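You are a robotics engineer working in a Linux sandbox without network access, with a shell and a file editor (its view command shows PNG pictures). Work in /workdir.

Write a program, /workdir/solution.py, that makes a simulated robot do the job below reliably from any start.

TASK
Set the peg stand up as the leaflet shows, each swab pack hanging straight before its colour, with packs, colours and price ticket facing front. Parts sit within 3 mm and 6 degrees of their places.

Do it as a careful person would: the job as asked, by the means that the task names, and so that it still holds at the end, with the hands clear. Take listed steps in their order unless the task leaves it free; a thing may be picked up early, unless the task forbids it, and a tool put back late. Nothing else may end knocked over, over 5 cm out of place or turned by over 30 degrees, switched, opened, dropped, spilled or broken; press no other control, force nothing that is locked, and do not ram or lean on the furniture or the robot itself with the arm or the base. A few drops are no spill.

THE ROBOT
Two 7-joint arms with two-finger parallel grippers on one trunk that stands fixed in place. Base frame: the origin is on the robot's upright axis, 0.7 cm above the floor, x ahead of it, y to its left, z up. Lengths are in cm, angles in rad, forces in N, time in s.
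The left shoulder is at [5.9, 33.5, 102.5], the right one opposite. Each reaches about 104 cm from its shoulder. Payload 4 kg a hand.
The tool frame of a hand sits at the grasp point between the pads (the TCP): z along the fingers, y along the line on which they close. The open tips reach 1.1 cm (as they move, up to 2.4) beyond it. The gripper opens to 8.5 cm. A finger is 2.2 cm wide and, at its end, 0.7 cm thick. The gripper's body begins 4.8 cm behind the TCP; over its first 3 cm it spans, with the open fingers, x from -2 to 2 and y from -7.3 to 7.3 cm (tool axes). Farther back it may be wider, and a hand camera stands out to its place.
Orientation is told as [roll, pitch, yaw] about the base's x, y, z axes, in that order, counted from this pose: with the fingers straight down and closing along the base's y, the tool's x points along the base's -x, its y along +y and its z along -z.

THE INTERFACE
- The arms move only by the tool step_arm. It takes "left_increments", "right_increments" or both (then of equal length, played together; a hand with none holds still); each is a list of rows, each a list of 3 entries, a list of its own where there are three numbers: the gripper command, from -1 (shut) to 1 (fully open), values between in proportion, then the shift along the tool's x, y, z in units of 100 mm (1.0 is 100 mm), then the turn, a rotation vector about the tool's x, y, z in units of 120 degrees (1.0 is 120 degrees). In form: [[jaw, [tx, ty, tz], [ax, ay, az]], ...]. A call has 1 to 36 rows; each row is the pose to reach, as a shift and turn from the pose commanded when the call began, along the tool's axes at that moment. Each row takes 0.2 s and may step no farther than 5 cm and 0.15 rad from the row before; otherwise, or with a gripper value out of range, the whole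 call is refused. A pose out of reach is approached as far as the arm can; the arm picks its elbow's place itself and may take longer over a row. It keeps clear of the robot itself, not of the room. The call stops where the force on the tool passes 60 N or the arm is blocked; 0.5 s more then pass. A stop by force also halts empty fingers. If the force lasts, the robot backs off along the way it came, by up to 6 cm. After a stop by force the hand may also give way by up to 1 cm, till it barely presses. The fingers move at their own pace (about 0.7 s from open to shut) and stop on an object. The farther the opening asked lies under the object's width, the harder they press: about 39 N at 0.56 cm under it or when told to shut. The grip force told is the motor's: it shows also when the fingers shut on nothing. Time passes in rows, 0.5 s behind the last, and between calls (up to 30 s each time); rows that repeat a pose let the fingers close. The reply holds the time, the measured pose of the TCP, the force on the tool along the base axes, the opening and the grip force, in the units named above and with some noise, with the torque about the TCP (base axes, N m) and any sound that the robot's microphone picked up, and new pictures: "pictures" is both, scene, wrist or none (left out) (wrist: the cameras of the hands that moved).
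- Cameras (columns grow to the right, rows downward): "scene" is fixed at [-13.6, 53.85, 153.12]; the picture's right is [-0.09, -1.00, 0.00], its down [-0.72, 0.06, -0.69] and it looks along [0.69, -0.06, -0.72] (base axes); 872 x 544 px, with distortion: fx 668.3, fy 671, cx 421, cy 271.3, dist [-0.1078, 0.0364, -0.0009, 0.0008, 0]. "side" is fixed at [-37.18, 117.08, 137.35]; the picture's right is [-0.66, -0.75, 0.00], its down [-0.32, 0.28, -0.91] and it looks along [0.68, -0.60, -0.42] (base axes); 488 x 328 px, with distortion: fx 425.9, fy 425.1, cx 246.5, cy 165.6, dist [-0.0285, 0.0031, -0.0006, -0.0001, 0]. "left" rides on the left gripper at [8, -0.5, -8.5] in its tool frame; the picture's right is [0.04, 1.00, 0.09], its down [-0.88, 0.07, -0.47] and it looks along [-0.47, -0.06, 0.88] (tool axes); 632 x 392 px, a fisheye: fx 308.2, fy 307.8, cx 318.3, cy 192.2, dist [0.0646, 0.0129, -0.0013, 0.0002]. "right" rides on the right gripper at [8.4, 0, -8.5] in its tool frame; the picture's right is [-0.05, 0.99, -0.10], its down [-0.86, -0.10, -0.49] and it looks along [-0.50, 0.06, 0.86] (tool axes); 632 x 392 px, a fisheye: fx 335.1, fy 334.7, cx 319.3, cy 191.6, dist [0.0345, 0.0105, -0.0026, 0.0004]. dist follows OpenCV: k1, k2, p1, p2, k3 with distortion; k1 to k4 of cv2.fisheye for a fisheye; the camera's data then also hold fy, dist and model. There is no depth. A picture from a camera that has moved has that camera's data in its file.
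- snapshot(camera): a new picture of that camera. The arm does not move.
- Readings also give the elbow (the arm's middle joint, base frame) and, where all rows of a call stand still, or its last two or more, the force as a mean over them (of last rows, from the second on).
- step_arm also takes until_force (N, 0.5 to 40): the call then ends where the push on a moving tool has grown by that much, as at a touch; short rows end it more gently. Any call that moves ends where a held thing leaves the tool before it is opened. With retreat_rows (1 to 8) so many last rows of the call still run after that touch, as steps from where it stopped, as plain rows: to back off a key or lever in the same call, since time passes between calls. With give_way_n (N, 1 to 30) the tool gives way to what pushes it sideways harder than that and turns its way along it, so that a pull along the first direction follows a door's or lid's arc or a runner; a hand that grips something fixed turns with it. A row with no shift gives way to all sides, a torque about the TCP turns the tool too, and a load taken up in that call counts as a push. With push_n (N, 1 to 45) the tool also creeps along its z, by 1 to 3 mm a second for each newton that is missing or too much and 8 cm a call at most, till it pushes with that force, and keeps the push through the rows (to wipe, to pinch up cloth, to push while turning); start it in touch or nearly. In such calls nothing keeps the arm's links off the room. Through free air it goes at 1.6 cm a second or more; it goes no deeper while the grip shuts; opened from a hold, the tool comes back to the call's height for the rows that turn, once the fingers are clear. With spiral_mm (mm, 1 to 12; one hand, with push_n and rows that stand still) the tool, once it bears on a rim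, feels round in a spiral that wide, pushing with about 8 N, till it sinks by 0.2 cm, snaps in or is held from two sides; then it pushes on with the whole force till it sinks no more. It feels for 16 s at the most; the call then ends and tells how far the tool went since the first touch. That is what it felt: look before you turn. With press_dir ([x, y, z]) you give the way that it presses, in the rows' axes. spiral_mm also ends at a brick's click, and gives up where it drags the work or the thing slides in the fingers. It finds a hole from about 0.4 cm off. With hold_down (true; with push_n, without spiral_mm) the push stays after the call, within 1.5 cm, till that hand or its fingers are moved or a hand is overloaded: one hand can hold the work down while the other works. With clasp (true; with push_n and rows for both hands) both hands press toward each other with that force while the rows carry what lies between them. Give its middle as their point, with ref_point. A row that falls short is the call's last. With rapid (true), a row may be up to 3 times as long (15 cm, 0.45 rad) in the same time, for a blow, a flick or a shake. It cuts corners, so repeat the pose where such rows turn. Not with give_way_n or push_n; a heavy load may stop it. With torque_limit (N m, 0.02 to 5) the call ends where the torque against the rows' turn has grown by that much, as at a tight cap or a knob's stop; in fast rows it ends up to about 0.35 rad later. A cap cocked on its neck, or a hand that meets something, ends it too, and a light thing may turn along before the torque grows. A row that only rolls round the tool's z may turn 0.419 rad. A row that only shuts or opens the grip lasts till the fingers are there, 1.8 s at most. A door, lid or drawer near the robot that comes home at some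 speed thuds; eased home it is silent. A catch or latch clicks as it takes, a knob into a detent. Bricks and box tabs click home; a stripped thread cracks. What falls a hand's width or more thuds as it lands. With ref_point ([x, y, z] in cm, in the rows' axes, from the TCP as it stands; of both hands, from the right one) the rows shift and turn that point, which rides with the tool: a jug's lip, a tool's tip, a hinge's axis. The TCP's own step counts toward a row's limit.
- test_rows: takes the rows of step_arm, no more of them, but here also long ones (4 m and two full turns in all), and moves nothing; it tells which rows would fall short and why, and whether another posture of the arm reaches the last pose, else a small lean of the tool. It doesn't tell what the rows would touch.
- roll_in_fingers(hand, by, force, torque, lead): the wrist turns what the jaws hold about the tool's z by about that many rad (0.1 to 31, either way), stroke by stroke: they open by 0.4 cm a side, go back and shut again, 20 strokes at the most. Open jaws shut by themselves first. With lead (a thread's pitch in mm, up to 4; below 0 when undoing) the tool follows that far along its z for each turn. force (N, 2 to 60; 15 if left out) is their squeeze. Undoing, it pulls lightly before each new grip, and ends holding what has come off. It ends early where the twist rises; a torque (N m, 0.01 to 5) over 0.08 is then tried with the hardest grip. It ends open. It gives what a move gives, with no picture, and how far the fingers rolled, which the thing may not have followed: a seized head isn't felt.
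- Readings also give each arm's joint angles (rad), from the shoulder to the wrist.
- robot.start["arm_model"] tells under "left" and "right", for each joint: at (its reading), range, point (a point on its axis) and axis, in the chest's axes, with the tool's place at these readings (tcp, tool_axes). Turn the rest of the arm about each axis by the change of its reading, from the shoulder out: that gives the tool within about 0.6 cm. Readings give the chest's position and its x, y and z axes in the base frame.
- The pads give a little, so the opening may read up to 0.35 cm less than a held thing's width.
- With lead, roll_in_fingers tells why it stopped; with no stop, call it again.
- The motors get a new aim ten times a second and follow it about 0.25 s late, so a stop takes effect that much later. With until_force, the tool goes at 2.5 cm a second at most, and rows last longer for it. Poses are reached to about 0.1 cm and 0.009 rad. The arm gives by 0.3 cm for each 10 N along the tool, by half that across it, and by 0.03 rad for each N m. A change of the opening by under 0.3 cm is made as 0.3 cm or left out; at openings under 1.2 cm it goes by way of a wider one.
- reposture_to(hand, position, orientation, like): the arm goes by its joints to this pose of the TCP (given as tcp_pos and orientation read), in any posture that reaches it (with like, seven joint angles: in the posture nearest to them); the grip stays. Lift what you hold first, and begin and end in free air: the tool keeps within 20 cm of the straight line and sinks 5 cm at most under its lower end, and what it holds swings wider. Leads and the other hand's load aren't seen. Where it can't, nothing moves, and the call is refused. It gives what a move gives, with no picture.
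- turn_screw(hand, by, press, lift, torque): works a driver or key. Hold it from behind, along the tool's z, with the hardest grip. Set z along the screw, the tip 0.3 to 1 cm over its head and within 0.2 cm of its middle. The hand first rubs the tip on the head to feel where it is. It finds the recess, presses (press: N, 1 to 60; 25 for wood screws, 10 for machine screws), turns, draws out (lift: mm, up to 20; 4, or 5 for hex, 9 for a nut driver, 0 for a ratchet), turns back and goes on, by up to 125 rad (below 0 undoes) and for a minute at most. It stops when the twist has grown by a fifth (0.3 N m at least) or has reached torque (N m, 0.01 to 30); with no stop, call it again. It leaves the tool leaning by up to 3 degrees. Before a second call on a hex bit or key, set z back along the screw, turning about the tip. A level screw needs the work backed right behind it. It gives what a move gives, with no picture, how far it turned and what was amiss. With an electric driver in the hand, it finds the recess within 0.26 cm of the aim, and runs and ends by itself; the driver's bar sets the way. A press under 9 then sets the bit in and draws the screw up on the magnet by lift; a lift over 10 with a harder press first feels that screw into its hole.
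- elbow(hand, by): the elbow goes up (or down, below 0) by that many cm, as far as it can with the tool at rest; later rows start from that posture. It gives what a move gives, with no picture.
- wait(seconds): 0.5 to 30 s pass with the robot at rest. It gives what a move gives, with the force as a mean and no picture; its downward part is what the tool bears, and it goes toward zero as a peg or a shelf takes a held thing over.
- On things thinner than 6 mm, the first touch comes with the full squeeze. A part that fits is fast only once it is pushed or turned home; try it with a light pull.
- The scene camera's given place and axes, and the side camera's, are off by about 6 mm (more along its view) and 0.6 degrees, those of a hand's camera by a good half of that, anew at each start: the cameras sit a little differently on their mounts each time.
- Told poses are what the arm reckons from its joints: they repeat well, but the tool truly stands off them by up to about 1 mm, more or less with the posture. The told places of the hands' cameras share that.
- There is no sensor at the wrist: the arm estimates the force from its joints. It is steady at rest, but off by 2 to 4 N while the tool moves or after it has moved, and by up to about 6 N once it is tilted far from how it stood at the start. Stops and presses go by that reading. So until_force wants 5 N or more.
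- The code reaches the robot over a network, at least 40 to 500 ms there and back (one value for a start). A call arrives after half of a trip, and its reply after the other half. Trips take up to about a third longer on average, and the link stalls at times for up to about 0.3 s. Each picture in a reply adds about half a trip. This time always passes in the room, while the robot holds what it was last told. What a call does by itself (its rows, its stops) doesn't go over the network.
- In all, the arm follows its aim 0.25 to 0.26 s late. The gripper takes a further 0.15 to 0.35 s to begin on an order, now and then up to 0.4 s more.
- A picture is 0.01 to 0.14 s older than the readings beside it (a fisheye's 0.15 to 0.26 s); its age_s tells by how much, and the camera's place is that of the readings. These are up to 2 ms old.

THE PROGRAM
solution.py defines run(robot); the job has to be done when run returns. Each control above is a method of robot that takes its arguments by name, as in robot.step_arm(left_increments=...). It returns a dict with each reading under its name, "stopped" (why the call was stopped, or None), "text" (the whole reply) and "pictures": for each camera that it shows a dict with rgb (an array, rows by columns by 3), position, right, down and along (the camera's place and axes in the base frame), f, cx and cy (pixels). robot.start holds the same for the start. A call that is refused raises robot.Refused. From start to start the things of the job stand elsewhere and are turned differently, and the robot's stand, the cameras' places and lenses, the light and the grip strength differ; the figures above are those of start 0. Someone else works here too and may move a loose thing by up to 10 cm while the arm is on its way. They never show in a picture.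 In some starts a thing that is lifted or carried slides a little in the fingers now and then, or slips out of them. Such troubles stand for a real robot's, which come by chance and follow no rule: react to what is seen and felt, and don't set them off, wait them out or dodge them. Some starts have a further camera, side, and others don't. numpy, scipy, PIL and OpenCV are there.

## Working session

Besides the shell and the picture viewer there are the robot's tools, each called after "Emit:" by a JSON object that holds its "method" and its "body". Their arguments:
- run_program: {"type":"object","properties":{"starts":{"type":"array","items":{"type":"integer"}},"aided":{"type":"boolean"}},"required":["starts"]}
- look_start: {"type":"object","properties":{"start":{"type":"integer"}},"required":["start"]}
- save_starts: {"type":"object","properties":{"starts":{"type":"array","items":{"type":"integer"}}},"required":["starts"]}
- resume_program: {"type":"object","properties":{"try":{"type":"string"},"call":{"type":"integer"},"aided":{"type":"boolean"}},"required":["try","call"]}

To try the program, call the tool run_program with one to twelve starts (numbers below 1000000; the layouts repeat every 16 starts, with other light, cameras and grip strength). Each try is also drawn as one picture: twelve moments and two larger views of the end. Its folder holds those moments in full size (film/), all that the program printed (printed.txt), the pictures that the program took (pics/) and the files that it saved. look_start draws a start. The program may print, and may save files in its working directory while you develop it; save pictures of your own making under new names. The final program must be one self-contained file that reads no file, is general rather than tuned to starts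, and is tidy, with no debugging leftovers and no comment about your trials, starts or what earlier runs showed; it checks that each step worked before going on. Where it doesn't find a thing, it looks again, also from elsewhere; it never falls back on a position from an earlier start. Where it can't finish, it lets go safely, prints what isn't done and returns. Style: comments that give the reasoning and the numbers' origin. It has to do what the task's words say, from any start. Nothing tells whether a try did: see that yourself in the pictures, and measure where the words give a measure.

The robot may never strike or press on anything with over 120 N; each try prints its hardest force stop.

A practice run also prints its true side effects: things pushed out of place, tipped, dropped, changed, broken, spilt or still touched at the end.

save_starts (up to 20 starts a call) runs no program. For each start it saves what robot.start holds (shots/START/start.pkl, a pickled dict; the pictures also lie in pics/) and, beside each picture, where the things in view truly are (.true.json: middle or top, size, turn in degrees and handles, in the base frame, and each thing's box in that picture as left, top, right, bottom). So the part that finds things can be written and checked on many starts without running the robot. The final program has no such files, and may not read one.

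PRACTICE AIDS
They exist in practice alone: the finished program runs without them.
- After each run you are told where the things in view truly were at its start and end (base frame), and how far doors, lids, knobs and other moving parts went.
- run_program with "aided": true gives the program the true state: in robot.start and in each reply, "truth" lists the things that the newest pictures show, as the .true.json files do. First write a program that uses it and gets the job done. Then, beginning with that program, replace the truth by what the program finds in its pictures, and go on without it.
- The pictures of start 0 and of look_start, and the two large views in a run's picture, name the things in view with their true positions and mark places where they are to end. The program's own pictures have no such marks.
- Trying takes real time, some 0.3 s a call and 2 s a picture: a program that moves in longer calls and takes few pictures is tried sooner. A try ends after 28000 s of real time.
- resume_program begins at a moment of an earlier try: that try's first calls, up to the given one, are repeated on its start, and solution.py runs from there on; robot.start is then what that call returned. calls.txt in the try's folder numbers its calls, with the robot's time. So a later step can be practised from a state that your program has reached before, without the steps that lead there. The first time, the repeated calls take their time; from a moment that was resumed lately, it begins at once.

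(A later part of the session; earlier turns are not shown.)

```bash
cd /workdir && ls && wc -l src/* && cat mk.sh && cat src/f_job.py
```

```text
mk.sh
pics
runs
shots
solution.py
src
start0
tmp
  148 src/a_geom.py
   98 src/b_models.py
   80 src/c_find.py
   64 src/c_fit.py
  138 src/c_vision.py
  157 src/d_arm.py
  227 src/e_bench.py
  369 src/f_job.py
   46 src/x1.py
   31 src/x2.py
   18 src/x3.py
   43 src/x_base.py
   53 src/z_dev.py
 1472 total
cd /workdir; cat src/a_geom.py src/b_models.py src/c_vision.py src/c_fit.py src/c_find.py src/d_arm.py src/e_bench.py src/f_job.py > tmp/all.py
(cat tmp/all.py; echo "RESUME='$1'"; cat src/z_dev.py) > tmp/lib.py; cp tmp/lib.py solution.py
# ---------------------------------------------------------------- taking and holding

SPARE = 1.0     # the jaws come to a part, and leave it, at least this much wider than it is
# Free places to stand a hook on, in front of the rail and the foot and on the bench at the left.
RESTS = ((-25, -10), (-12, -10), (3, -10), (-45, -4), (-45, 8))


class Grasp:
    """A way to hold a part: the tool's pose in the part's frame and the width between the pads.

    The hand comes from, and goes to, a pose that lies by back along the fingers.
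    """

    def __init__(self, tips, fingers, camera, width, cost=0.0, squeeze=0.8, back=5.5):
        self.pose = frame(tips, fingers, camera) @ shift(z=-tip_reach(width))
        self.width, self.cost, self.shut, self.back = width, cost, max(width - squeeze, 0), back


def grasps(part, scale):
    """The ways to hold a part. A lean is the fingers' angle from the part's own downward."""
    def leaning(side, degrees):
        return -Z * np.cos(np.radians(degrees)) - side * np.sin(np.radians(degrees))

    wide, thick, high = part.size
    if part.name.endswith("pack"):
        return [Grasp((0, -1.45, high - 5.7), leaning(-Y, 12), Y, 4.4 * scale, squeeze=0.3, back=8)]
    if part.name == "panel":
        return [Grasp((wide / 2 - 6) * side + (high - 3.4) * Z, -Z, side, thick) for side in (X, -X)]
    found = []
    for side, camera in itertools.product((X, -X), (1, -1)):
        if part.name == "ticket":
            found += [Grasp((wide / 2 - 1.5) * side + (high - 1.3) * Z, leaning(side, lean), camera * (side - Z), thick,
                            0.5 * (camera > 0)) for lean in (45, 55, 65)]
        else:
            found += [Grasp(-past * side + up * scale * Z, leaning(side, lean), camera * (side - Z), thick, cost)
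                      for lean, past, up, cost in ((0, 0, 1.7, 0), (0, 0, 2.9, 1.5), (45, -0.15, 1.8, 1),
                                                   (60, 0.15, 2.35, 1.5), (90, 0.55, 2.7, 2))]
    if part.name == "hook":
        found += [Grasp((0, y, up * scale), leaning(-Y, lean), camera * np.cross(X, leaning(-Y, lean)), wide, 1)
                  for lean, y, up in ((0, -0.5, 1.7), (45, -0.2, 1.9), (135, -0.2, 1.9)) for camera in (1, -1)]
    return found


class Handler(Bench):
    """Takes parts, watches them in the fingers and lets them go."""

    def effort(self, T, grasp, but=None):
        """How awkward it is to have a part at T in this grasp; infinite if it can't be done."""
        tools = [T @ grasp.pose @ shift(z=-back) for back in (0, grasp.back)]
        if tools[0][2, 2] > 0.1:
            return np.inf
        strain = max(self.arm.posture(tool)[1] for tool in tools)
        if strain > 3:
            return np.inf
        around = self.obstacles(but) + (self.kit.leaflet + self.kit.ground).at(self.board)
        room = min(hand_boxes(grasp.width + SPARE).at(tool).gap(around) for tool in tools)
        return strain + 0.3 / room if room > 0.12 else np.inf

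    def plan(self, thing, goals):
        """The cheapest way to one of the goals: its cost, the first grasp, and the pose in which
        to put the thing down if it has to be taken anew on the way."""
        options = grasps(thing.part, self.kit.scale)
        first = np.array([grasp.cost + self.effort(thing.pose, grasp, thing) for grasp in options])
        onward = last = np.array([min(self.effort(T, grasp, thing) for T in goals) for grasp in options])
        log("plan", first, "\n     ", last)  #dev
        if (first + last).min() > 5 and np.isfinite(first).any():
            rests = self.rests(thing)
            table = np.array([[grasp.cost / 2 + self.effort(T, grasp, thing) for grasp in options] for T in rests])
            for _ in range(2):
                via = table + (table + onward).min(1, keepdims=True) + 1
                onward = np.minimum(last, via.min(0))
        best = np.argmin(first + onward)
        rest = rests[via[:, best].argmin()] if onward[best] < last[best] else None
        log("chosen", best, (first + onward)[best], None if rest is None else (inv(self.board) @ rest)[:3].round(1).tolist())  #dev
        return (first + onward)[best], options[best], rest

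    def rests(self, thing):
        """Poses in which the thing could be put down, at the two places with the most room."""
        around, places = self.obstacles(thing), np.array(RESTS) * self.kit.scale
        places = sorted((self.board @ shift(*place, self.kit.floor(place)) for place in places),
                        key=lambda T: -min(Boxes(T, (1, 1, 1)).gap(around), 2.5))[:2]
        poses = [T @ turn(angle * Z) @ stance for T in places for stance, _ in thing.part.stances[:4]
                 for angle in np.radians(np.arange(0, 360, 45))]
        return [T for T in poses if thing.part.solid.at(T).gap(around) > 0.7]

    def take(self, thing, grasp):
        """Grip the thing and lift it, checking at each step that it is there."""
        arm, part, around = self.arm, thing.part, self.obstacles(thing)
        tool = thing.pose @ grasp.pose
        spare = max(SPARE * np.array([2, 1.5, 1]),
                    key=lambda s: min(hand_boxes(grasp.width + s).at(tool).gap(around), s / 2))
        arm.grip(grasp.width + spare)
        self.go(tool @ shift(z=-grasp.back))
        view = self.look()
        T, share = refine(part, [view], thing.pose, around, (0.05,) * 3 + (0.003,) * 3, part.middle)
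        report(self, "hover", Thing(part, T), [view], share, cover(part, [view], T[None]), spare, (T - thing.pose)[:3, 3])  #dev
        if share < 0.3 or cover(part, [view], T[None])[0] < 0.15:
            raise Failed("it is no longer where it was seen")
        if not arm.line(T @ grasp.pose, until_force=10):
            raise Failed("the fingers met something on their way to it")
        arm.grip(grasp.shut)
        log("gripped", arm.opening, grasp.width, arm.force)  #dev
        if abs(arm.opening - grasp.width) > 0.4:
            raise Failed("the fingers did not close on it")
        self.loose.remove(thing)
        self.load, self.grasp = Thing(part, inv(grasp.pose)), grasp
        if not arm.line(shift(z=3) @ arm.aim, until_force=20):
            raise Failed(f"it did not lift freely ({arm.stopped})")
        self.check_load()

    def check_load(self):
        """See how the load lies in the fingers, where it can only slide and turn along the pads."""
        view, part = self.look(), self.load.part
        found = []
        for start in (inv(self.grasp.pose), self.load.pose):
            x, share = fit(part, [view], lambda x: view.tool @ nudge(x) @ start,
                           (0.2, 0.05, 0.2, 0.003, 0.05, 0.003), (16, 12, 8, 5, 3, 2), self.obstacles())
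            found.append(Thing(part, nudge(x) @ start, share - 0.08 * len(found)))
        self.load = max(found, key=lambda thing: thing.merit)
        D = self.load.pose @ self.grasp.pose  #dev
        report(self, "load", Thing(part, view.tool @ self.load.pose, self.load.merit), [view], D[:3, 3].round(2), np.degrees(rotvec(D)).round(1), cover(part, [view], (view.tool @ self.load.pose)[None]), self.arm.opening)  #dev
        if self.load.merit < 0.3:
            raise Failed("it is not seen in the fingers")
        return view

    def holding(self, T):
        """The tool's pose with the load at T."""
        return T @ inv(self.load.pose)

    def held(self):
        return Thing(self.load.part, self.arm.tool @ self.load.pose)

    def release(self):
        """Open the fingers and draw them back; the load is a loose thing again."""
        thing = self.held()
        self.arm.grip(self.grasp.width + SPARE)
        self.load = None
        self.loose.append(thing)
        thing.part.name == "panel" and self.look()  #dev
        self.follow([self.arm.aim @ shift(z=-self.grasp.back)])
        thing.part.name == "panel" and self.look()  #dev
        return thing

    def put_down(self, T):
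        self.go(self.holding(shift(z=3) @ T))
        self.check_load()
        self.follow([self.holding(shift(z=0.8) @ T)])
        self.arm.line(self.holding(shift(z=-0.5) @ T), step=0.2, until_force=6)
        return self.release()

    def locate(self, name, skip):
        """A loose thing of this name, seen from near; the whole bench is searched if need be."""
        for again in range(3):
            # Hooks that lie need the room at the notches most, so they come first.
            known = sorted((thing for thing in self.loose if thing.part.name == name),
                           key=lambda thing: (thing.pose[2, 2] > 0.7, round(thing.middle[0])))
            if known:
                thing = self.inspect(known[skip % len(known)])
                if thing:
                    return thing
            self.take_stock(self.tour([self.board @ shift(3 * again, 3 * again) @ hand_pose(*view) for view in SURVEY]))
        raise Failed("it was not found")

    def fetch(self, name, goals, skip):
        """Get such a part into the hand, held so that it can go to one of the goals."""
        thing = self.locate(name, skip)
        for _ in range(4):
            cost, grasp, rest = self.plan(thing, goals)
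            if not np.isfinite(cost):
                raise Failed("there is no way to take it as it lies")
            self.take(thing, grasp)
            if rest is None:
                return
            thing = self.inspect(self.put_down(rest))
            if not thing:
                break
        raise Failed("it did not stay as it was put down")


# ---------------------------------------------------------------- the job

PANEL_DEPTH, TICKET_DEPTH, NOTCH_DEPTH = 2.0, 1.3, 1.6
PACK_Y, PACK_LEAN, HOLE_PLAY = -2.94, np.radians(5), 0.4
ROCKING = 0.05
STEPS = ("panel", "hook", "hook", "hook", "blue pack", "green pack", "orange pack", "ticket")


class Job(Handler):

    def places(self, name):
        """The free places for such a part: the thing that takes it, and its pose in that one's frame."""
        k, foot = self.kit.scale, Thing(self.kit.foot, self.board)
        if name == "panel":
            return [(foot, shift(0, PANEL_Y * k, (FOOT_TOP - PANEL_DEPTH) * k))]
        if name == "ticket":
            return [(foot, shift(0, TICKET_Y * k, (FOOT_TOP - TICKET_DEPTH) * k))]
        panel, hooks = self.built[0], self.built[1:4]
        if name == "hook":
            homes = [shift(x * k, 0, (NOTCH_FLOOR - HOOK_SLOT) * k) for x in NOTCHES]
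            return [(panel, home) for home in homes
                    if all(norm((panel.pose @ home - hook.pose)[:3, 3]) > 2 for hook in hooks)]
        hooks.sort(key=lambda hook: hook.middle @ panel.pose[:3, 0])
        hook = hooks[self.stripes.index(name.split()[0])]
        return [(hook, self.on_peg(PACK_Y * k, HOLE_PLAY * k))]

    def on_peg(self, y, drop):
        """A hanging pack's pose in the hook's frame, with its hole by drop under the peg's axis."""
        k = self.kit.scale
        height = np.interp(-y, -PEG[:, 1] * k, PEG[:, 2] * k) - drop
        return shift(0, y, height) @ turn(PACK_LEAN * X) @ shift(z=-PACK_HOLE * k)

    def measure(self, base, views):
        """Bring up to date the pose of the thing that takes a part.

        The foot shifts a little between its stops. The panel rocks in its slot with all that it
        bears, so the fit starts from several leans.
        """
        others = sum((thing.solid for thing in self.loose + self.built if thing is not base),
                     self.held().solid if self.load else NO_BOXES)
        starts, doubt = [base.pose], (0.1, 0.1, 0.01, 1e-4, 1e-4, 0.003)
        if base in self.built:
            panel, (along, back) = self.built[0].pose, self.board[:3, :2].T
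            pivot, top = apply(panel, PANEL_DEPTH / 2 * Z), 2 * base.part.middle
            starts = [turn((lean + panel[:3, 2] @ back) * along, pivot) @ base.pose
                      for lean in np.linspace(-ROCKING, ROCKING, 7)]
            doubt = ((0.02, 0.05, 0.02, 0.01, 1e-4, 0.003) if base is self.built[0]
                     else (0.1, 0.2, 0.03, 0.005, 0.003, 0.02))
        T, share = max((refine(base.part, views, T, others, doubt) for T in starts), key=lambda fitted: fitted[1])
        report(self, "base", Thing(base.part, T), views, share)  #dev
        if share > 0.4:
            if base in self.built:
                sway = (apply(base.pose, top) - apply(T, top)) @ back / (apply(T, top) - pivot)[2]
                for thing in self.built:
                    thing.pose = turn(sway * along, pivot) @ thing.pose
            base.pose = T

    def seat(self, base, home):
        """Lower the load into its slot or notch, one corner first."""
        arm, part, k = self.arm, self.load.part, self.kit.scale
        hook = part.name == "hook"
        depth, rise, press = {"panel": (PANEL_DEPTH * k, 1.4, 0.3), "hook": (NOTCH_DEPTH * k, 0.6, 0.2),
                              "ticket": (TICKET_DEPTH * k, 1.5, 0.8)}[part.name]
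        legs = HOOK_SLOT * k * hook
        side = np.sign(apply(self.grasp.pose, (2, 0, -10))[0]) * (-1 if hook else 1)
        corner, inset = np.array([side * part.size[0] / 2, 0, legs]), 0.45 * rise

        def at(x, y, z, tilt=1):
            """The tool's pose with the leading corner so far from its corner of the opening."""
            return self.holding(base.pose @ home @ shift(side * x, y, depth + z)
                                @ turn(tilt * side * rise / part.size[0] * Y, corner))

        def corners():
            """How far the two lower corners are from their places."""
            both = np.array([corner, corner * (-1, 1, 1)])
            return apply(inv(base.pose @ home) @ self.held().pose, both) - both

        def now(tag, *more):  #dev
            log(tag, *more, ((corners()[0] - depth * Z) * (side, 1, 1)).round(2), round(corners()[1, 2] - depth, 2), (arm.force @ self.board[:3, :3]).round(1))  #dev

        self.go(at(-inset, -3, legs + 2.5))
        self.check_load()
        for y in (0, 0.06, -0.06, 0, 0.12, -0.12, 0.18, -0.18, 0.24, -0.24):
            self.follow([at(-inset, 0, legs + 0.8)])
            self.measure(base, [self.check_load()])
            self.follow([at(-inset, y, legs + 0.5)])
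            if not arm.line(at(-inset, y, -rise / 2), step=0.2, until_force=6):
                now("blocked", y)  #dev
                continue
            now("entered", y)  #dev
            wall = 0
            if not arm.line(at(press, y, -rise / 2), step=0.12, until_force=6):
                wall = side * corners()[0, 0]
            now("slid", wall)  #dev
            arm.line(at(wall + min(press, 0.25), y, -0.6 * rise, 0), step=0.15, angle=0.04)
            now("upright")  #dev
            y -= 0.06 * (part.name == "panel")
            arm.line(at(wall, y, -0.9 * depth, 0), at(wall, y, -depth - 0.6, 0), step=0.2, until_force=8)
            now("home")  #dev
            self.check_load()
            now("seen")  #dev
            if corners()[:, 2].max() < 0.5:
                return
            self.follow([shift(z=depth + legs + 0.5 - corners()[:, 2].min()) @ arm.aim])
        raise Failed("it did not go in")

    def hang(self, hook):
        """Thread the pack's hole onto the peg and lower it till the peg all but bears it."""
        arm, k = self.arm, self.kit.scale
        tip = PEG[1, 1] * k

        def at(y, drop):
            T = hook.pose @ self.on_peg(y, drop)
            return self.holding(turn(rotvec(self.board @ inv(hook.pose)), apply(T, PACK_HOLE * k * Z)) @ T)

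        self.go(at(tip - 3.5, 0))
        self.check_load()
        self.follow([at(tip - 2.2, 0)])
        self.measure(hook, [self.check_load()])
        for drop in (0, 0.3, -0.3):
            self.follow([at(tip - 0.8, drop)])
            self.measure(hook, [self.check_load()])
            before = self.load.pose
            went = arm.line(at(tip - 0.4, drop), at(PACK_Y * k, drop), step=0.3, angle=0.04, until_force=6)
            log("thread", went, arm.force @ self.board[:3, :3])  #dev
            self.measure(hook, [self.check_load()])
            if went and norm(rotvec(inv(before) @ self.load.pose)) < 0.12:
                arm.line(at(PACK_Y * k, drop + HOLE_PLAY * k), step=0.2, angle=0.04)
                log("lowered", arm.force @ self.board[:3, :3])  #dev
                return
        raise Failed("its hole did not go over the peg")

    def review(self, thing, base, home):
        """Look at a thing that was just placed; if it is at home, it belongs to the stand."""
        part = thing.part
        anchor = PACK_HOLE * self.kit.scale * Z * part.name.endswith("pack")
        target = apply(thing.pose, 0.8 * part.size[2] * Z)
        views = self.look_at(target, [self.board[:3, :3] @ (x, -0.5, 1) for x in (0.45, -0.45)], 18)
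        self.measure(base, views)
        thing.pose, share = max((refine(part, views, base.pose @ home @ turn(lean * X, anchor), self.obstacles(thing),
                                        (0.2, 0.3, 0.3, 0.05, 0.04, 0.05), anchor, (12, 8, 5, 3, 2))
                                 for lean in (-ROCKING, 0, ROCKING)), key=lambda fitted: fitted[1])
        off = inv(base.pose @ home) @ thing.pose
        report(self, "review", thing, views, share, (apply(off, anchor) - anchor).round(2), np.degrees(rotvec(off)).round(1), "front", part.name == "hook" or frontness(part, views, thing.pose))  #dev
        if share < 0.4 or norm(apply(off, anchor) - anchor) > 0.5 or abs(rotvec(off)).max() > 0.11:
            raise Failed("it is not in its place")
        self.loose.remove(thing)
        self.built.append(thing)
        if part.name == "panel":
            self.stripes = stripes(views, thing.pose, self.kit.scale)
            log(self.stripes)  #dev

    def install(self, name, attempt):
        places = self.places(name)
        if not self.load:
            self.fetch(name, [base.pose @ home for base, home in places], attempt // 2)
        base, home = min(places, key=lambda place: self.effort(place[0].pose @ place[1], self.grasp))
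        if name.endswith("pack"):
            self.hang(base)
        else:
            self.seat(base, home)
        self.review(self.release(), base, home)

    def recover(self):
        """Get the hand clear after a step went wrong, and note it if the load is gone."""
        arm = self.arm
        if self.load and arm.opening < self.grasp.shut + 0.08:
            self.loose.append(self.held())
            self.load = None
        if not self.load:
            arm.grip(arm.opening + SPARE)
        self.follow([shift(z=3) @ arm.aim])

    def run(self):
        if self.board is None:  #dev
            self.find_board()
            checkpoint(self, "board")  #dev
        for name in STEPS[len(self.built):]:
            for attempt in range(3):
                try:
                    log("=====", name, attempt)  #dev
                    self.install(name, attempt)
                    checkpoint(self, "s%d" % len(self.built))  #dev
                    break
                except Failed as trouble:
                    print(f"{name}: {trouble}")
                    log("TROUBLE", name, trouble)  #dev
                    self.recover()
            else:
                return
```

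```bash
cd /workdir && cat src/a_geom.py src/b_models.py
```

```text
import contextlib
import itertools

import cv2
import numpy as np
from scipy import ndimage
from scipy.spatial.transform import Rotation

# ---------------------------------------------------------------- geometry
# Poses are 4 x 4 matrices, lengths are in cm and angles in rad.

X, Y, Z = np.eye(3)
inv = np.linalg.inv
norm = np.linalg.norm


def unit(v):
    return v / (norm(v, axis=-1, keepdims=True) + 1e-12)


def pose(place=(0, 0, 0), axes=np.eye(3)):
    T = np.eye(4)
    T[:3, :3], T[:3, 3] = axes, place
    return T


def shift(x=0.0, y=0.0, z=0.0):
    return pose((x, y, z))


def turn(vector, about=(0, 0, 0)):
    """The turn by a rotation vector about a point."""
    R = cv2.Rodrigues(np.array(vector, float))[0]
    return pose(about - R @ about, R)


def nudge(v):
    """The pose of six numbers: a shift and a rotation vector."""
    return pose(v[:3]) @ turn(v[3:6])


def rotvec(T):
    return Rotation.from_matrix(T[:3, :3]).as_rotvec()


def apply(T, points):
    return np.asarray(points, float) @ T[:3, :3].T + T[:3, 3]


def heading(v):
    return np.arctan2(v[1], v[0])


def level(angle):
    """The level unit vector with this heading."""
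    return np.array([np.cos(angle), np.sin(angle), 0.0])


def wrap(angle):
    return (angle + np.pi) % (2 * np.pi) - np.pi


def frame(place, z, x):
    """The pose with this z axis and its x axis as near as can be to x."""
    z = unit(np.asarray(z, float))
    x = unit(x - z * (z @ x))
    return pose(place, np.c_[x, np.cross(z, x), z])


def between(A, B, step, angle):
    """Poses on the straight way from A (left out) to B, at most step and angle apart."""
    way, spin = B[:3, 3] - A[:3, 3], rotvec(inv(A) @ B)
    n = int(max(norm(way) / step, norm(spin) / angle)) + 1
    return [pose(way * k / n) @ A @ turn(spin * k / n) for k in range(1, n + 1)]


class Boxes:
    """A set of oriented boxes: the poses of their middles, and their half sizes."""

    def __init__(self, poses, halves):
        self.poses, self.halves = np.reshape(poses, (-1, 4, 4)), np.reshape(halves, (-1, 3))

    @staticmethod
    def spanning(*spans):
        """Each span is (x from, x to, y from, y to, z from, z to)."""
        spans = np.reshape(spans, (-1, 3, 2))
        return Boxes([pose(m) for m in spans.mean(2)], np.ptp(spans, axis=2) / 2)

    def __add__(self, other):
        return Boxes(np.r_[self.poses, other.poses], np.r_[self.halves, other.halves])

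    def at(self, T):
        return Boxes(T @ self.poses, self.halves)

    def grown(self, by):
        return Boxes(self.poses, self.halves + by)

    def corners(self):
        signs = np.array(list(itertools.product((-1, 1), repeat=3)))
        return np.concatenate([apply(T, signs * h) for T, h in zip(self.poses, self.halves)])

    def hold(self, points):
        """Which points lie in a box."""
        local = (np.asarray(points) - self.poses[:, None, :3, 3]) @ self.poses[:, :3, :3]
        return (abs(local) <= self.halves[:, None]).all(2).any(0)

    def edges(self, step):
        """Points on the outer edges of the whole, each with its line and its two faces' normals."""
        for (T, half), i, signs in itertools.product(zip(self.poses, self.halves), range(3),
                                                     itertools.product((-1, 1), repeat=2)):
            faces = np.delete(T[:3, :3].T, i, 0) * np.c_[[*signs]]
            n = int(2 * half[i] / step) + 1
            for t in np.linspace(-half[i], half[i], 2 * n + 1)[1::2]:
                point = T[:3, 3] + np.delete(half, i) @ faces + t * T[:3, i]
                if not self.hold(point + 0.001 * np.array([(1, 1), (1, -1), (-1, 1)]) @ faces).any():
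                    yield point, T[:3, i], faces

    def gap(self, other):
        """The least room between two sets, by separating axes; below 0 where they overlap."""
        if not len(self.poses) or not len(other.poses):
            return np.inf
        a, b = np.broadcast_arrays(self.poses[:, None, :3, :3].swapaxes(2, 3),
                                   other.poses[None, :, :3, :3].swapaxes(2, 3))
        crossed = np.cross(a[:, :, :, None], b[:, :, None]).reshape(*a.shape[:2], 9, 3)
        # The small addend gives parallel edges, which have no cross product, a valid axis.
        axes = np.concatenate([a, b, unit(crossed + 1e-6)], axis=2)
        apart = other.poses[None, :, :3, 3] - self.poses[:, None, :3, 3]
        room = (abs(axes @ apart[..., None])[..., 0]
                - (abs(axes @ a.swapaxes(2, 3)) * self.halves[:, None, None]).sum(3)
                - (abs(axes @ b.swapaxes(2, 3)) * other.halves[None, :, None]).sum(3))
        return room.max(2).min()

    def hide(self, points, eye):
        """Which points have a box between them and the eye."""
        axes, middles = self.poses[:, :3, :3], self.poses[:, None, :3, 3]
        start, way = (points - middles) @ axes, (eye - points) @ axes + 1e-12
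        ends = np.stack([(s * self.halves[:, None] - start) / way for s in (-1, 1)])
        enter, leave = ends.min(0).max(2), ends.max(0).min(2)
        return (np.maximum(enter, 0) < np.minimum(leave, 1)).any(0)


NO_BOXES = Boxes([], [])


class Failed(Exception):
    """A step did not work; the text says what was seen or felt."""


# ---------------------------------------------------------------- the kit
# Sizes are measured on the kit at full size; a kit may be some percent smaller throughout.
# A part's frame has its origin amid its underside, its front toward -y and z up. The board's
# frame is that of the foot, which lies between stops amid the board.

FOOT_TOP, BOARD_THICKNESS = 2.6, 0.9
PANEL_Y, TICKET_Y = 3.5, -4.8           # the middles of the two slots
NOTCHES = (-6.6, 0.0, 6.6)
NOTCH_FLOOR, HOOK_SLOT = 17.4, 1.8      # over the panel's and the hook's underside
PEG = np.array([(0, -0.94, 0.9), (0, -5.92, 1.33)])     # root and tip
PEG_RADIUS, PACK_HOLE = 0.2, 9.9
COLOURS = ("blue", "green", "orange")
QUARTER = np.pi / 2


class Part:
    """A thing made of boxes in one or more paints, with points along its edges.

    stances are the turns in which it may rest, each with the height at which its paint shows best.
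    """

    def __init__(self, name, scale, step, stances=(), peg=False, clear=(), bare=0, **spans):
        self.name, self.paint = name, next(iter(spans))
        painted = {paint: Boxes.spanning(*np.multiply(s, scale)) for paint, s in spans.items()}
        self.boxes = self.solid = sum(painted.values(), Boxes.spanning(*np.multiply(clear, scale)))
        edges = [(*edge, 0.0, paint) for paint in painted for edge in painted[paint].edges(step)]
        if peg:
            root, tip = PEG * scale
            edges += [(p, side * unit(tip - root), side * np.array([X, Z]), PEG_RADIUS * scale, "steel")
                      for p in np.linspace(root, tip, 14)[1:-1] for side in (-1, 1)]
            self.solid += Boxes(frame((root + tip) / 2, tip - root, X),
                                [PEG_RADIUS] * 2 + [norm(tip - root) / 2])
        self.points, self.along, self.faces, self.radius, self.paints = map(np.array, zip(*edges))
        self.bare = self.points[:, 2] >= bare * scale
        self.size = np.ptp(self.boxes.corners(), axis=0)
        self.middle = Z * self.size[2] / 2
        self.stances = [(self.resting(turn(spin)), height * scale) for spin, height in stances]

    def resting(self, spin):
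        """The pose with this turn, the middle over the origin and the lowest corner level with it."""
        T = spin @ pose(-self.middle)
        return shift(z=-self.solid.at(T).corners()[:, 2].min()) @ T

    def outline(self, eye):
        """Points on the outlines seen from there, their lines, their ways outward, their paints."""
        sight = eye - self.points
        rounded = self.radius > 0
        outward = np.where(rounded[:, None], unit(np.cross(self.along, sight)), self.faces.sum(1))
        points = self.points + outward * self.radius[:, None]
        seen = rounded | ((self.faces @ sight[..., None] > 0).sum((1, 2)) == 1)
        # An edge counts only if the line of sight grazes it and meets the part nowhere else.
        seen &= ~self.boxes.hide(points + 0.04 * outward - sight, eye)
        return points[seen], self.along[seen], outward[seen], self.paints[seen]


class Kit:
    """The parts, and the fittings of the board, at one scale."""

    def __init__(self, scale):
        self.scale = scale
        on_top = (FOOT_TOP, FOOT_TOP + 0.01)
        self.foot = Part("foot", scale, 0.9, brown=[(-10.93, 10.93, -5.93, 5.93, 0, FOOT_TOP)],
                         slot=[(-9.55, 9.55, PANEL_Y - 0.45, PANEL_Y + 0.45, *on_top),
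                               (-6.05, 6.05, TICKET_Y - 0.2, TICKET_Y + 0.2, *on_top)])
        teeth = np.r_[-9.5, np.add.outer(NOTCHES, (-1.05, 1.05)).ravel(), 9.5].reshape(-1, 2)
        self.panel = Part("panel", scale, 0.5, [(0 * X, 16.5)], bare=3,
                          white=[(-9.5, 9.5, -0.4, 0.4, 0, NOTCH_FLOOR)]
                          + [(*x, -0.4, 0.4, NOTCH_FLOOR, 19) for x in teeth])
        self.hook = Part("hook", scale, 0.3, peg=True,
                         stances=[(QUARTER * v, 1.4) for v in (0 * X, Y, -Y, -X, 2 * X)],
                         black=[(-1, 1, -0.94, 0.94, HOOK_SLOT, 3.8), (-1, 1, 0.44, 0.94, 0, HOOK_SLOT),
                                (-1, 1, -0.94, -0.44, 0, HOOK_SLOT)])
        self.packs = {colour: Part(colour + " pack", scale, 0.4, [(0 * X, 9.7)], bare=8.6,
                                   clear=[(-2.2, 2.2, -1.5, -0.1, 0.4, 8.2)],
                                   **{colour: [(-2.8, 2.8, -0.1, 0.1, 0, 11.2)]}) for colour in COLOURS}
        self.ticket = Part("ticket", scale, 0.4, [(0 * X, 2.8)], bare=1.5,
                           yellow=[(-6, 6, -0.15, 0.15, 0, 4)])
        # Middle, half size and height of: the racks of panel and ticket, the hooks' rail, the
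        # packs' holders and the stops round the foot.
        fittings = [(-25, 9.5, 10.3, 1.15, 2), (-25, 2, 6.8, 0.95, 1.2), (-25, -5, 8.5, 0.4, 2.6),
                    (19, 6.8, 3.6, 1.55, 2), (19, -8.2, 3.6, 1.55, 2), (30.5, -0.7, 3.6, 1.55, 2),
                    (0, 0, 11.9, 6.9, 0.7)]
        self.fittings = self.foot.boxes + Boxes.spanning(
            *scale * np.array([(x - a, x + a, y - b, y + b, 0, h) for x, y, a, b, h in fittings]))
        # Behind the board stands the leaflet, leaning back by 20 degrees.
        self.leaflet = Boxes.spanning((-20, 50, 0, 9, 0, 29)).at(shift(y=19) @ turn(-0.35 * X))
        self.ground = Boxes.spanning(scale * np.array([-37, 37, -14, 14, -5, 0]),
                                     (-200, 200, -30, 200, -50, -BOARD_THICKNESS * scale))

    def named(self, name):
        return next(part for part in (self.panel, self.hook, self.ticket, *self.packs.values()) if part.name == name)

    def floor(self, points):
        """The height of the bench, the board or the foot under these points of the board's frame."""
        x, y = abs(np.moveaxis(points, -1, 0)[:2]) / self.scale
        return self.scale * (FOOT_TOP * ((x < 11) & (y < 6)) - BOARD_THICKNESS * ((x > 37) | (y > 14)))
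```

```bash
cd /workdir && cat src/c_vision.py src/c_fit.py src/c_find.py
```

```text
# ---------------------------------------------------------------- pictures


def sample(image, pixels):
    """The image's values at these pixels (..., 2)."""
    flat = pixels.reshape(len(pixels), -1, 2).astype(np.float32)
    values = cv2.remap(image, flat, None, cv2.INTER_LINEAR)
    return values.reshape(pixels.shape[:-1] + image.shape[2:])


class View:
    """A picture with its lens and the camera's pose; a hand's picture also has the tool's."""

    def __init__(self, picture, tool=None, opening=None):
        self.rgb = cv2.GaussianBlur(np.asarray(picture["rgb"], np.float32), (0, 0), 0.7)
        left, _, right = np.linalg.svd(np.c_[picture["right"], picture["down"], picture["along"]])
        self.told = pose(picture["position"], left @ right)
        self.focal = np.array([picture["f"], picture.get("fy", picture["f"])])
        self.centre = np.array([picture["cx"], picture["cy"]])
        self.dist = np.array(picture.get("dist", np.zeros(5)))
        self.fisheye = picture.get("model") == "fisheye"
        self.tool = tool
        self.fingers = NO_BOXES if tool is None else finger_boxes(opening).at(tool)
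        self.correct(np.eye(4), (200, 200, 200))

    def correct(self, mount, white):
        """Take in how the camera truly sits, and the colour in which it shows white paper."""
        self.camera, self.white, self.maps = self.told @ mount, np.float32(white), {}
        return self

    def lens(self, points):
        """The pixels of points that are given in the camera's frame."""
        x, y, z = np.moveaxis(points, -1, 0)
        k = self.dist
        if self.fisheye:
            r = np.hypot(x, y) + 1e-9
            t = np.minimum(np.arctan2(r, z), 1.5)
            gain = t * (1 + t * t * (k[0] + t * t * (k[1] + t * t * (k[2] + t * t * k[3])))) / r
            flat = x * gain, y * gain
        else:
            x, y = x / np.maximum(z, 1), y / np.maximum(z, 1)
            r2 = np.minimum(x * x + y * y, 1.5)     # the polynomial holds only over the picture
            gain = 1 + r2 * (k[0] + r2 * (k[1] + r2 * k[4])) + 2 * (k[2] * y + k[3] * x)
            flat = x * gain + k[3] * r2, y * gain + k[2] * r2
        return np.stack(flat, -1) * self.focal + self.centre

    def pixels(self, points):
        return self.lens(apply(inv(self.camera), points))

    def shows(self, pixels, border=3):
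        size = np.array(self.rgb.shape[1::-1])
        return ((pixels > border) & (pixels < size - 1 - border)).all(-1)

    def likeness(self, paint):
        if paint not in self.maps:
            self.maps[paint] = likeness(self.rgb * 200 / self.white, paint).astype(np.float32)
        return self.maps[paint]

    def paint_at(self, paint, points):
        """Two numbers for each point: its likeness to the paint and 1, or zeros if it is unseen."""
        if (paint, "seen") not in self.maps:
            seen = np.ones(self.rgb.shape[:2], np.float32)
            for corners in self.pixels(self.fingers.corners()).reshape(-1, 8, 2):
                cv2.fillConvexPoly(seen, cv2.convexHull(corners.astype(np.int32)), 0)
            self.maps[paint, "seen"] = np.dstack([self.likeness(paint) * seen, seen])
        return sample(self.maps[paint, "seen"], self.pixels(points))


def plane(T, xs, ys):
    """The points of a grid in T's x-y plane, as rows (y) by columns (x)."""
    x, y = np.meshgrid(xs, ys)
    return apply(T, np.stack([x, y, 0 * x], -1))


def tints(rgb):
    """Logarithms of red over green and of green over blue: shade and exposure drop out."""
    logs = np.log(rgb + 6)
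    return logs[..., :2] - logs[..., 1:]


def likeness(rgb, paint):
    """How much these colours, with white paper at 200, look like a paint (about 0 to 1).

    The limits lie between the tints measured on the parts and on what is round them: wood at
    (0.10, 0.21), the foot at (0.30, 0.14), the bench at (-0.18, 0.03), all greys near zero.
    """
    def ramp(value, none, full):
        return ((value - none) / (full - none)).clip(0, 1)

    red, yellow = np.moveaxis(tints(rgb), -1, 0)
    light = np.log((rgb.mean(-1) + 6) / 160)        # zero for the wood
    tinge = np.hypot(red + 0.015, yellow + 0.025)
    return {
        "brown": lambda: -np.log(rgb[..., 1] + 10),
        "slot": lambda: -np.log(rgb[..., 0] + 10),
        "white": lambda: ramp(tinge, 0.17, 0.05) * ramp(light, -1.3, -0.4),
        "steel": lambda: ramp(tinge, 0.17, 0.05) * ramp(light, -1.2, -0.5),
        # Deep shade takes on the tint of what lights it, so the darker, the more tinge is allowed.
        "black": lambda: ramp(light, 0.1, -1.1) * ramp(tinge + 0.2 * np.minimum(light + 0.6, 0),
                                                      0.24, 0.12),
        "blue": lambda: ramp(yellow, -0.1, -0.35) * ramp(red, -0.05, -0.25),
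        "green": lambda: ramp(yellow - red, 0.35, 0.8) * ramp(red, -0.1, -0.3),
        "orange": lambda: ramp(yellow + red, 0.55, 1.0) * ramp(red, 0.2, 0.35),
        "yellow": lambda: ramp(yellow - 1.5 * red, 0.12, 0.5) * ramp(abs(red - 0.11), 0.28, 0.17),
    }[paint]()


def rough_boards(views, shoulder, heights):
    """Likely poses of the board, best first: a dark red foot amid pale wood on a green bench.

    Each picture is laid flat at each height and correlated with that pattern of tints, which a
    colour cast doesn't change. The pictures agree only at the true height.
    """
    cell = 1.5
    grid = np.arange(-110, 110, cell)
    x, y = abs(np.array(np.meshgrid(np.arange(-28, 29) * cell, np.arange(-12, 13) * cell)))
    wood, foot = (x < 35.5) & (y < 13.5), (x < 10.6) & (y < 5.8)
    pattern = np.float32([(-0.25, 0.15), (0.18, 0.40), (0.50, 0.20)])[wood * 1 + foot]
    pattern -= pattern.mean((0, 1))
    found = []
    for z in heights:
        flat = pose((*shoulder[:2], z))
        layers = []
        for view in views:
            pixels = view.pixels(plane(flat, grid, grid))
            tint = tints(cv2.blur(view.rgb, (5, 5)))
            layers.append(sample((tint - np.median(tint, (0, 1))).clip(-0.7, 0.7), pixels))
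        merged = np.mean(layers, 0)
        for yaw in np.radians(np.arange(0, 180, 3)):
            turned = sample(merged, (plane(turn(yaw * Z), grid, grid)[..., :2] - grid[0]) / cell)
            score = cv2.matchTemplate(turned, pattern, cv2.TM_CCORR)
            _, best, _, (col, row) = cv2.minMaxLoc(score)
            T = flat @ turn(yaw * Z) @ shift(grid[col + 28], grid[row + 12])
            # The pattern is the same both ways round; the stand's front is toward the robot.
            found.append((best, T if apply(inv(T), shoulder)[1] < 0 else T @ turn(np.pi * Z)))
    return [T for _, T in sorted(found, key=lambda f: -f[0])]


def trace(part, T, view, reach, others):
    """Look for the part's outline up to reach pixels to either side of where it is expected.

    Gives the outline's points that were found, the normals there, the pixels at which they were
    found, and how many points should have shown.
    """
    eye = view.camera[:3, 3]
    points, along, outward, paints = part.outline(apply(inv(T), eye))
    pixels, ahead, beside = (view.pixels(apply(T, points + 0.01 * d)) for d in (0, along, outward))
    clear = view.shows(pixels) & ~(others + view.fingers).hide(apply(T, points), eye)
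    if not clear.any():
        return points[clear], pixels[clear], pixels[clear], 0
    tangent = unit(ahead - pixels)
    normal = tangent[:, ::-1] * (1, -1)
    normal *= np.sign((normal * (beside - pixels)).sum(1, keepdims=True))
    steps = np.arange(-reach - 2, reach + 2.1, 0.5)
    lines = pixels[:, None] + normal[:, None] * steps[:, None]
    colour = np.sqrt(sum(sample(view.rgb, lines + k * tangent[:, None]) for k in (-1, 0, 1)) / 3)
    like = np.zeros(lines.shape[:2])
    for paint in set(paints):
        like[paints == paint] = sample(view.likeness(paint), lines[paints == paint])
    # An outline is a step in colour (over 2 px) at which the part's paint ends (over 4 px).
    step = norm(colour[:, 6:-2] - colour[:, 2:-6], axis=2) * view.shows(lines[:, 4:-4])
    ends = (like[:, :-8] - like[:, 8:]).clip(0, 0.5)
    peak = (step[:, 1:-1] >= step[:, :-2]) & (step[:, 1:-1] > step[:, 2:])
    merit = (np.minimum(step, 3) * ends * np.exp(-(steps[4:-4] / reach) ** 2))[:, 1:-1] * peak
    rows, best = np.arange(len(points)), merit.argmax(1) + 1
    before, at, after = (step[rows, best + k] for k in (-1, 0, 1))
    offset = steps[best + 4] + 0.25 * (after - before) / np.maximum(2 * at - before - after, 1e-6)
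    found = clear & (merit.max(1) > 0.03)
    return points[found], normal[found], (pixels + normal * offset[:, None])[found], clear.sum()


def fit(part, views, place, doubt, reaches, others=NO_BOXES, mount=None):
    """Fit the numbers x of the pose place(x) to the part's outlines in the views.

    x starts at zero, give or take doubt. With mount(x) the camera's mount is fitted too. Gives x
    and the share of the outline that lies within 1.2 px of an edge in the pictures.
    """
    # A last, hidden number tells by how many pixels blur and bevels widen or narrow the part.
    x, doubt = np.zeros(len(doubt) + 1), np.r_[doubt, 0.5]

    def errors(x):
        T, out = place(x[:-1]), []
        for view, (points, normal, pixels, _) in zip(views, traces):
            if mount:
                view.camera = view.told @ mount(x[:-1])
            out.append(((view.pixels(apply(T, points)) - pixels) * normal).sum(1))
        return np.concatenate(out) + x[-1]

    for reach in reaches:
        traces = [trace(part, place(x[:-1]), view, reach, others) for view in views]
        slopes = np.array([errors(x + d) - errors(x) for d in 1e-5 * np.eye(len(x))]) / 1e-5
        for spread in np.maximum(reach * np.array([0.5, 0.3, 0.2, 0.15, 0.15]), 0.4):
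            error = errors(x)
            # Cauchy's weights drop outliers; some five points in a row err alike and count as one.
            weighted = slopes / (spread ** 2 + error ** 2) / 5
            x = x - np.linalg.solve(weighted @ slopes.T + np.diag(doubt ** -2),
                                    weighted @ error + x / doubt ** 2)
        error = errors(x)
    fit.bias = x[-1]  #dev
    return x[:-1], (abs(error) < 1.2).sum() / max(sum(t[3] for t in traces), 10)


def cover(part, views, poses):
    """For each pose: how much more of the part's paints lies just inside its edges than outside."""
    scores = []
    for paint in sorted(set(part.paints)):
        some = np.flatnonzero((part.paints == paint) & part.bare)
        some = some[np.linspace(0, len(some) - 1, min(len(some), 36)).astype(int)]
        outward = part.faces[some].sum(1)
        inset = np.minimum(0.3, part.size / 2) * (part.radius[some, None] == 0)
        probes = np.r_[part.points[some] - inset * outward, part.points[some] + 0.7 * outward]
        points = (probes @ poses[:, :3, :3].swapaxes(1, 2) + poses[:, None, :3, 3])
        sums = sum(view.paint_at(paint, points) for view in views).reshape(len(poses), 2, -1, 2).sum(2)
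        inside, outside = (sums[..., 0] / (sums[..., 1] + 0.3 * len(some))).T
        scores.append(inside - outside)
    return np.mean(scores, 0)


def spots(paint, views, points, cell, most):
    """The grid points at which all views show the paint, while the surroundings don't."""
    like, seen = np.moveaxis([view.paint_at(paint, points) for view in views], -1, 0)
    agreed = (np.sqrt(like).sum(0) / (seen.sum(0) + 0.3)) ** 2 * (seen.sum(0) > 1.5)
    blob = ndimage.gaussian_filter(agreed, 0.6 / cell) - ndimage.gaussian_filter(agreed, 2.5 / cell)
    peaks = (blob == ndimage.maximum_filter(blob, int(3 / cell))) & (blob > max(0.02, blob.max() / 4))
    return points[peaks][np.argsort(-blob[peaks])[:most]]


def search(part, views, T, rise):
    """The best covered pose near T, turned any way about the vertical.

    A climb starts from each of many headings and takes ever smaller random steps, of which it
    keeps the best; the worse climbs drop out on the way.
    """
    random = np.random.default_rng(0)
    middle = apply(T, part.middle)
    poses = np.array([turn(a * Z, middle) for a in np.radians(np.arange(0, 360, 8))]) @ T @ pose(part.middle)
    for wide, keep in ((0.6, 45), (0.45, 45), (0.3, 25), (0.25, 12), (0.2, 6), (0.15, 3), (0.1, 2),
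                       (0.1, 1), (0.05, 1), (0.05, 1)):
        tries = np.repeat(poses, 20, 0)
        noise = wide * random.normal(size=(len(tries), 5)) * (np.arange(len(tries)) % 20 > 0)[:, None]
        tries[:, :3, :3] = Rotation.from_rotvec(0.2 * noise[:, 3:4] * Z).as_matrix() @ tries[:, :3, :3]
        tries[:, :3, 3] += noise[:, :3] * (1, 1, rise) + noise[:, 4:] * tries[:, :3, 0] * (part.size[0] / 2 - 1)
        score = cover(part, views, tries @ pose(-part.middle)).reshape(-1, 20)
        best = 20 * np.arange(len(poses)) + score.argmax(1)
        poses = tries[best[np.argsort(-score.max(1))[:keep]]]
    return poses[0] @ pose(-part.middle)


def refine(part, views, T, others, doubt, about=(0, 0, 0), reaches=(8, 5, 3, 2)):
    """T fitted to the part's outlines, and the share of them that fits."""
    def place(x):
        return T @ pose(x[:3]) @ turn(x[3:], about)

    x, share = fit(part, views, place, doubt, reaches, others)
    return place(x), share


def frontness(part, views, T):
    """Above zero if the flat part at T has its front forward: backs are plain, fronts are not."""
    wide, _, high = part.size
    face = plane(T @ turn(QUARTER * X), np.linspace(-0.35, 0.35, 40) * wide, np.linspace(0.55, 0.68, 5) * high)
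    votes = []
    for view in views:
        aside = unit(apply(inv(T), view.camera[:3, 3]) - part.middle)[1]
        pixels = view.pixels(face)
        clear = view.shows(pixels) & ~view.fingers.hide(face.reshape(-1, 3), view.camera[:3, 3]).reshape(5, -1)
        if abs(aside) > 0.25 and clear.mean() > 0.4:
            busy = tints(sample(view.rgb, pixels)[clear])[:, 0].std()
            votes.append(np.log(busy / 0.05) * -np.sign(aside))
            log("      busy", part.name, aside, busy)  #dev
    return sum(votes)


def stripes(views, T, scale):
    """The colours under the notches of the panel at T, from left to right."""
    def likeness_under(x, colour):
        points = apply(T, scale * np.linspace((x, -0.4, 5), (x, -0.4, 12), 8))
        return sum(view.paint_at(colour, points)[:, 0].sum() for view in views)

    return max(itertools.permutations(COLOURS), key=lambda order: sum(map(likeness_under, NOTCHES, order)))
```

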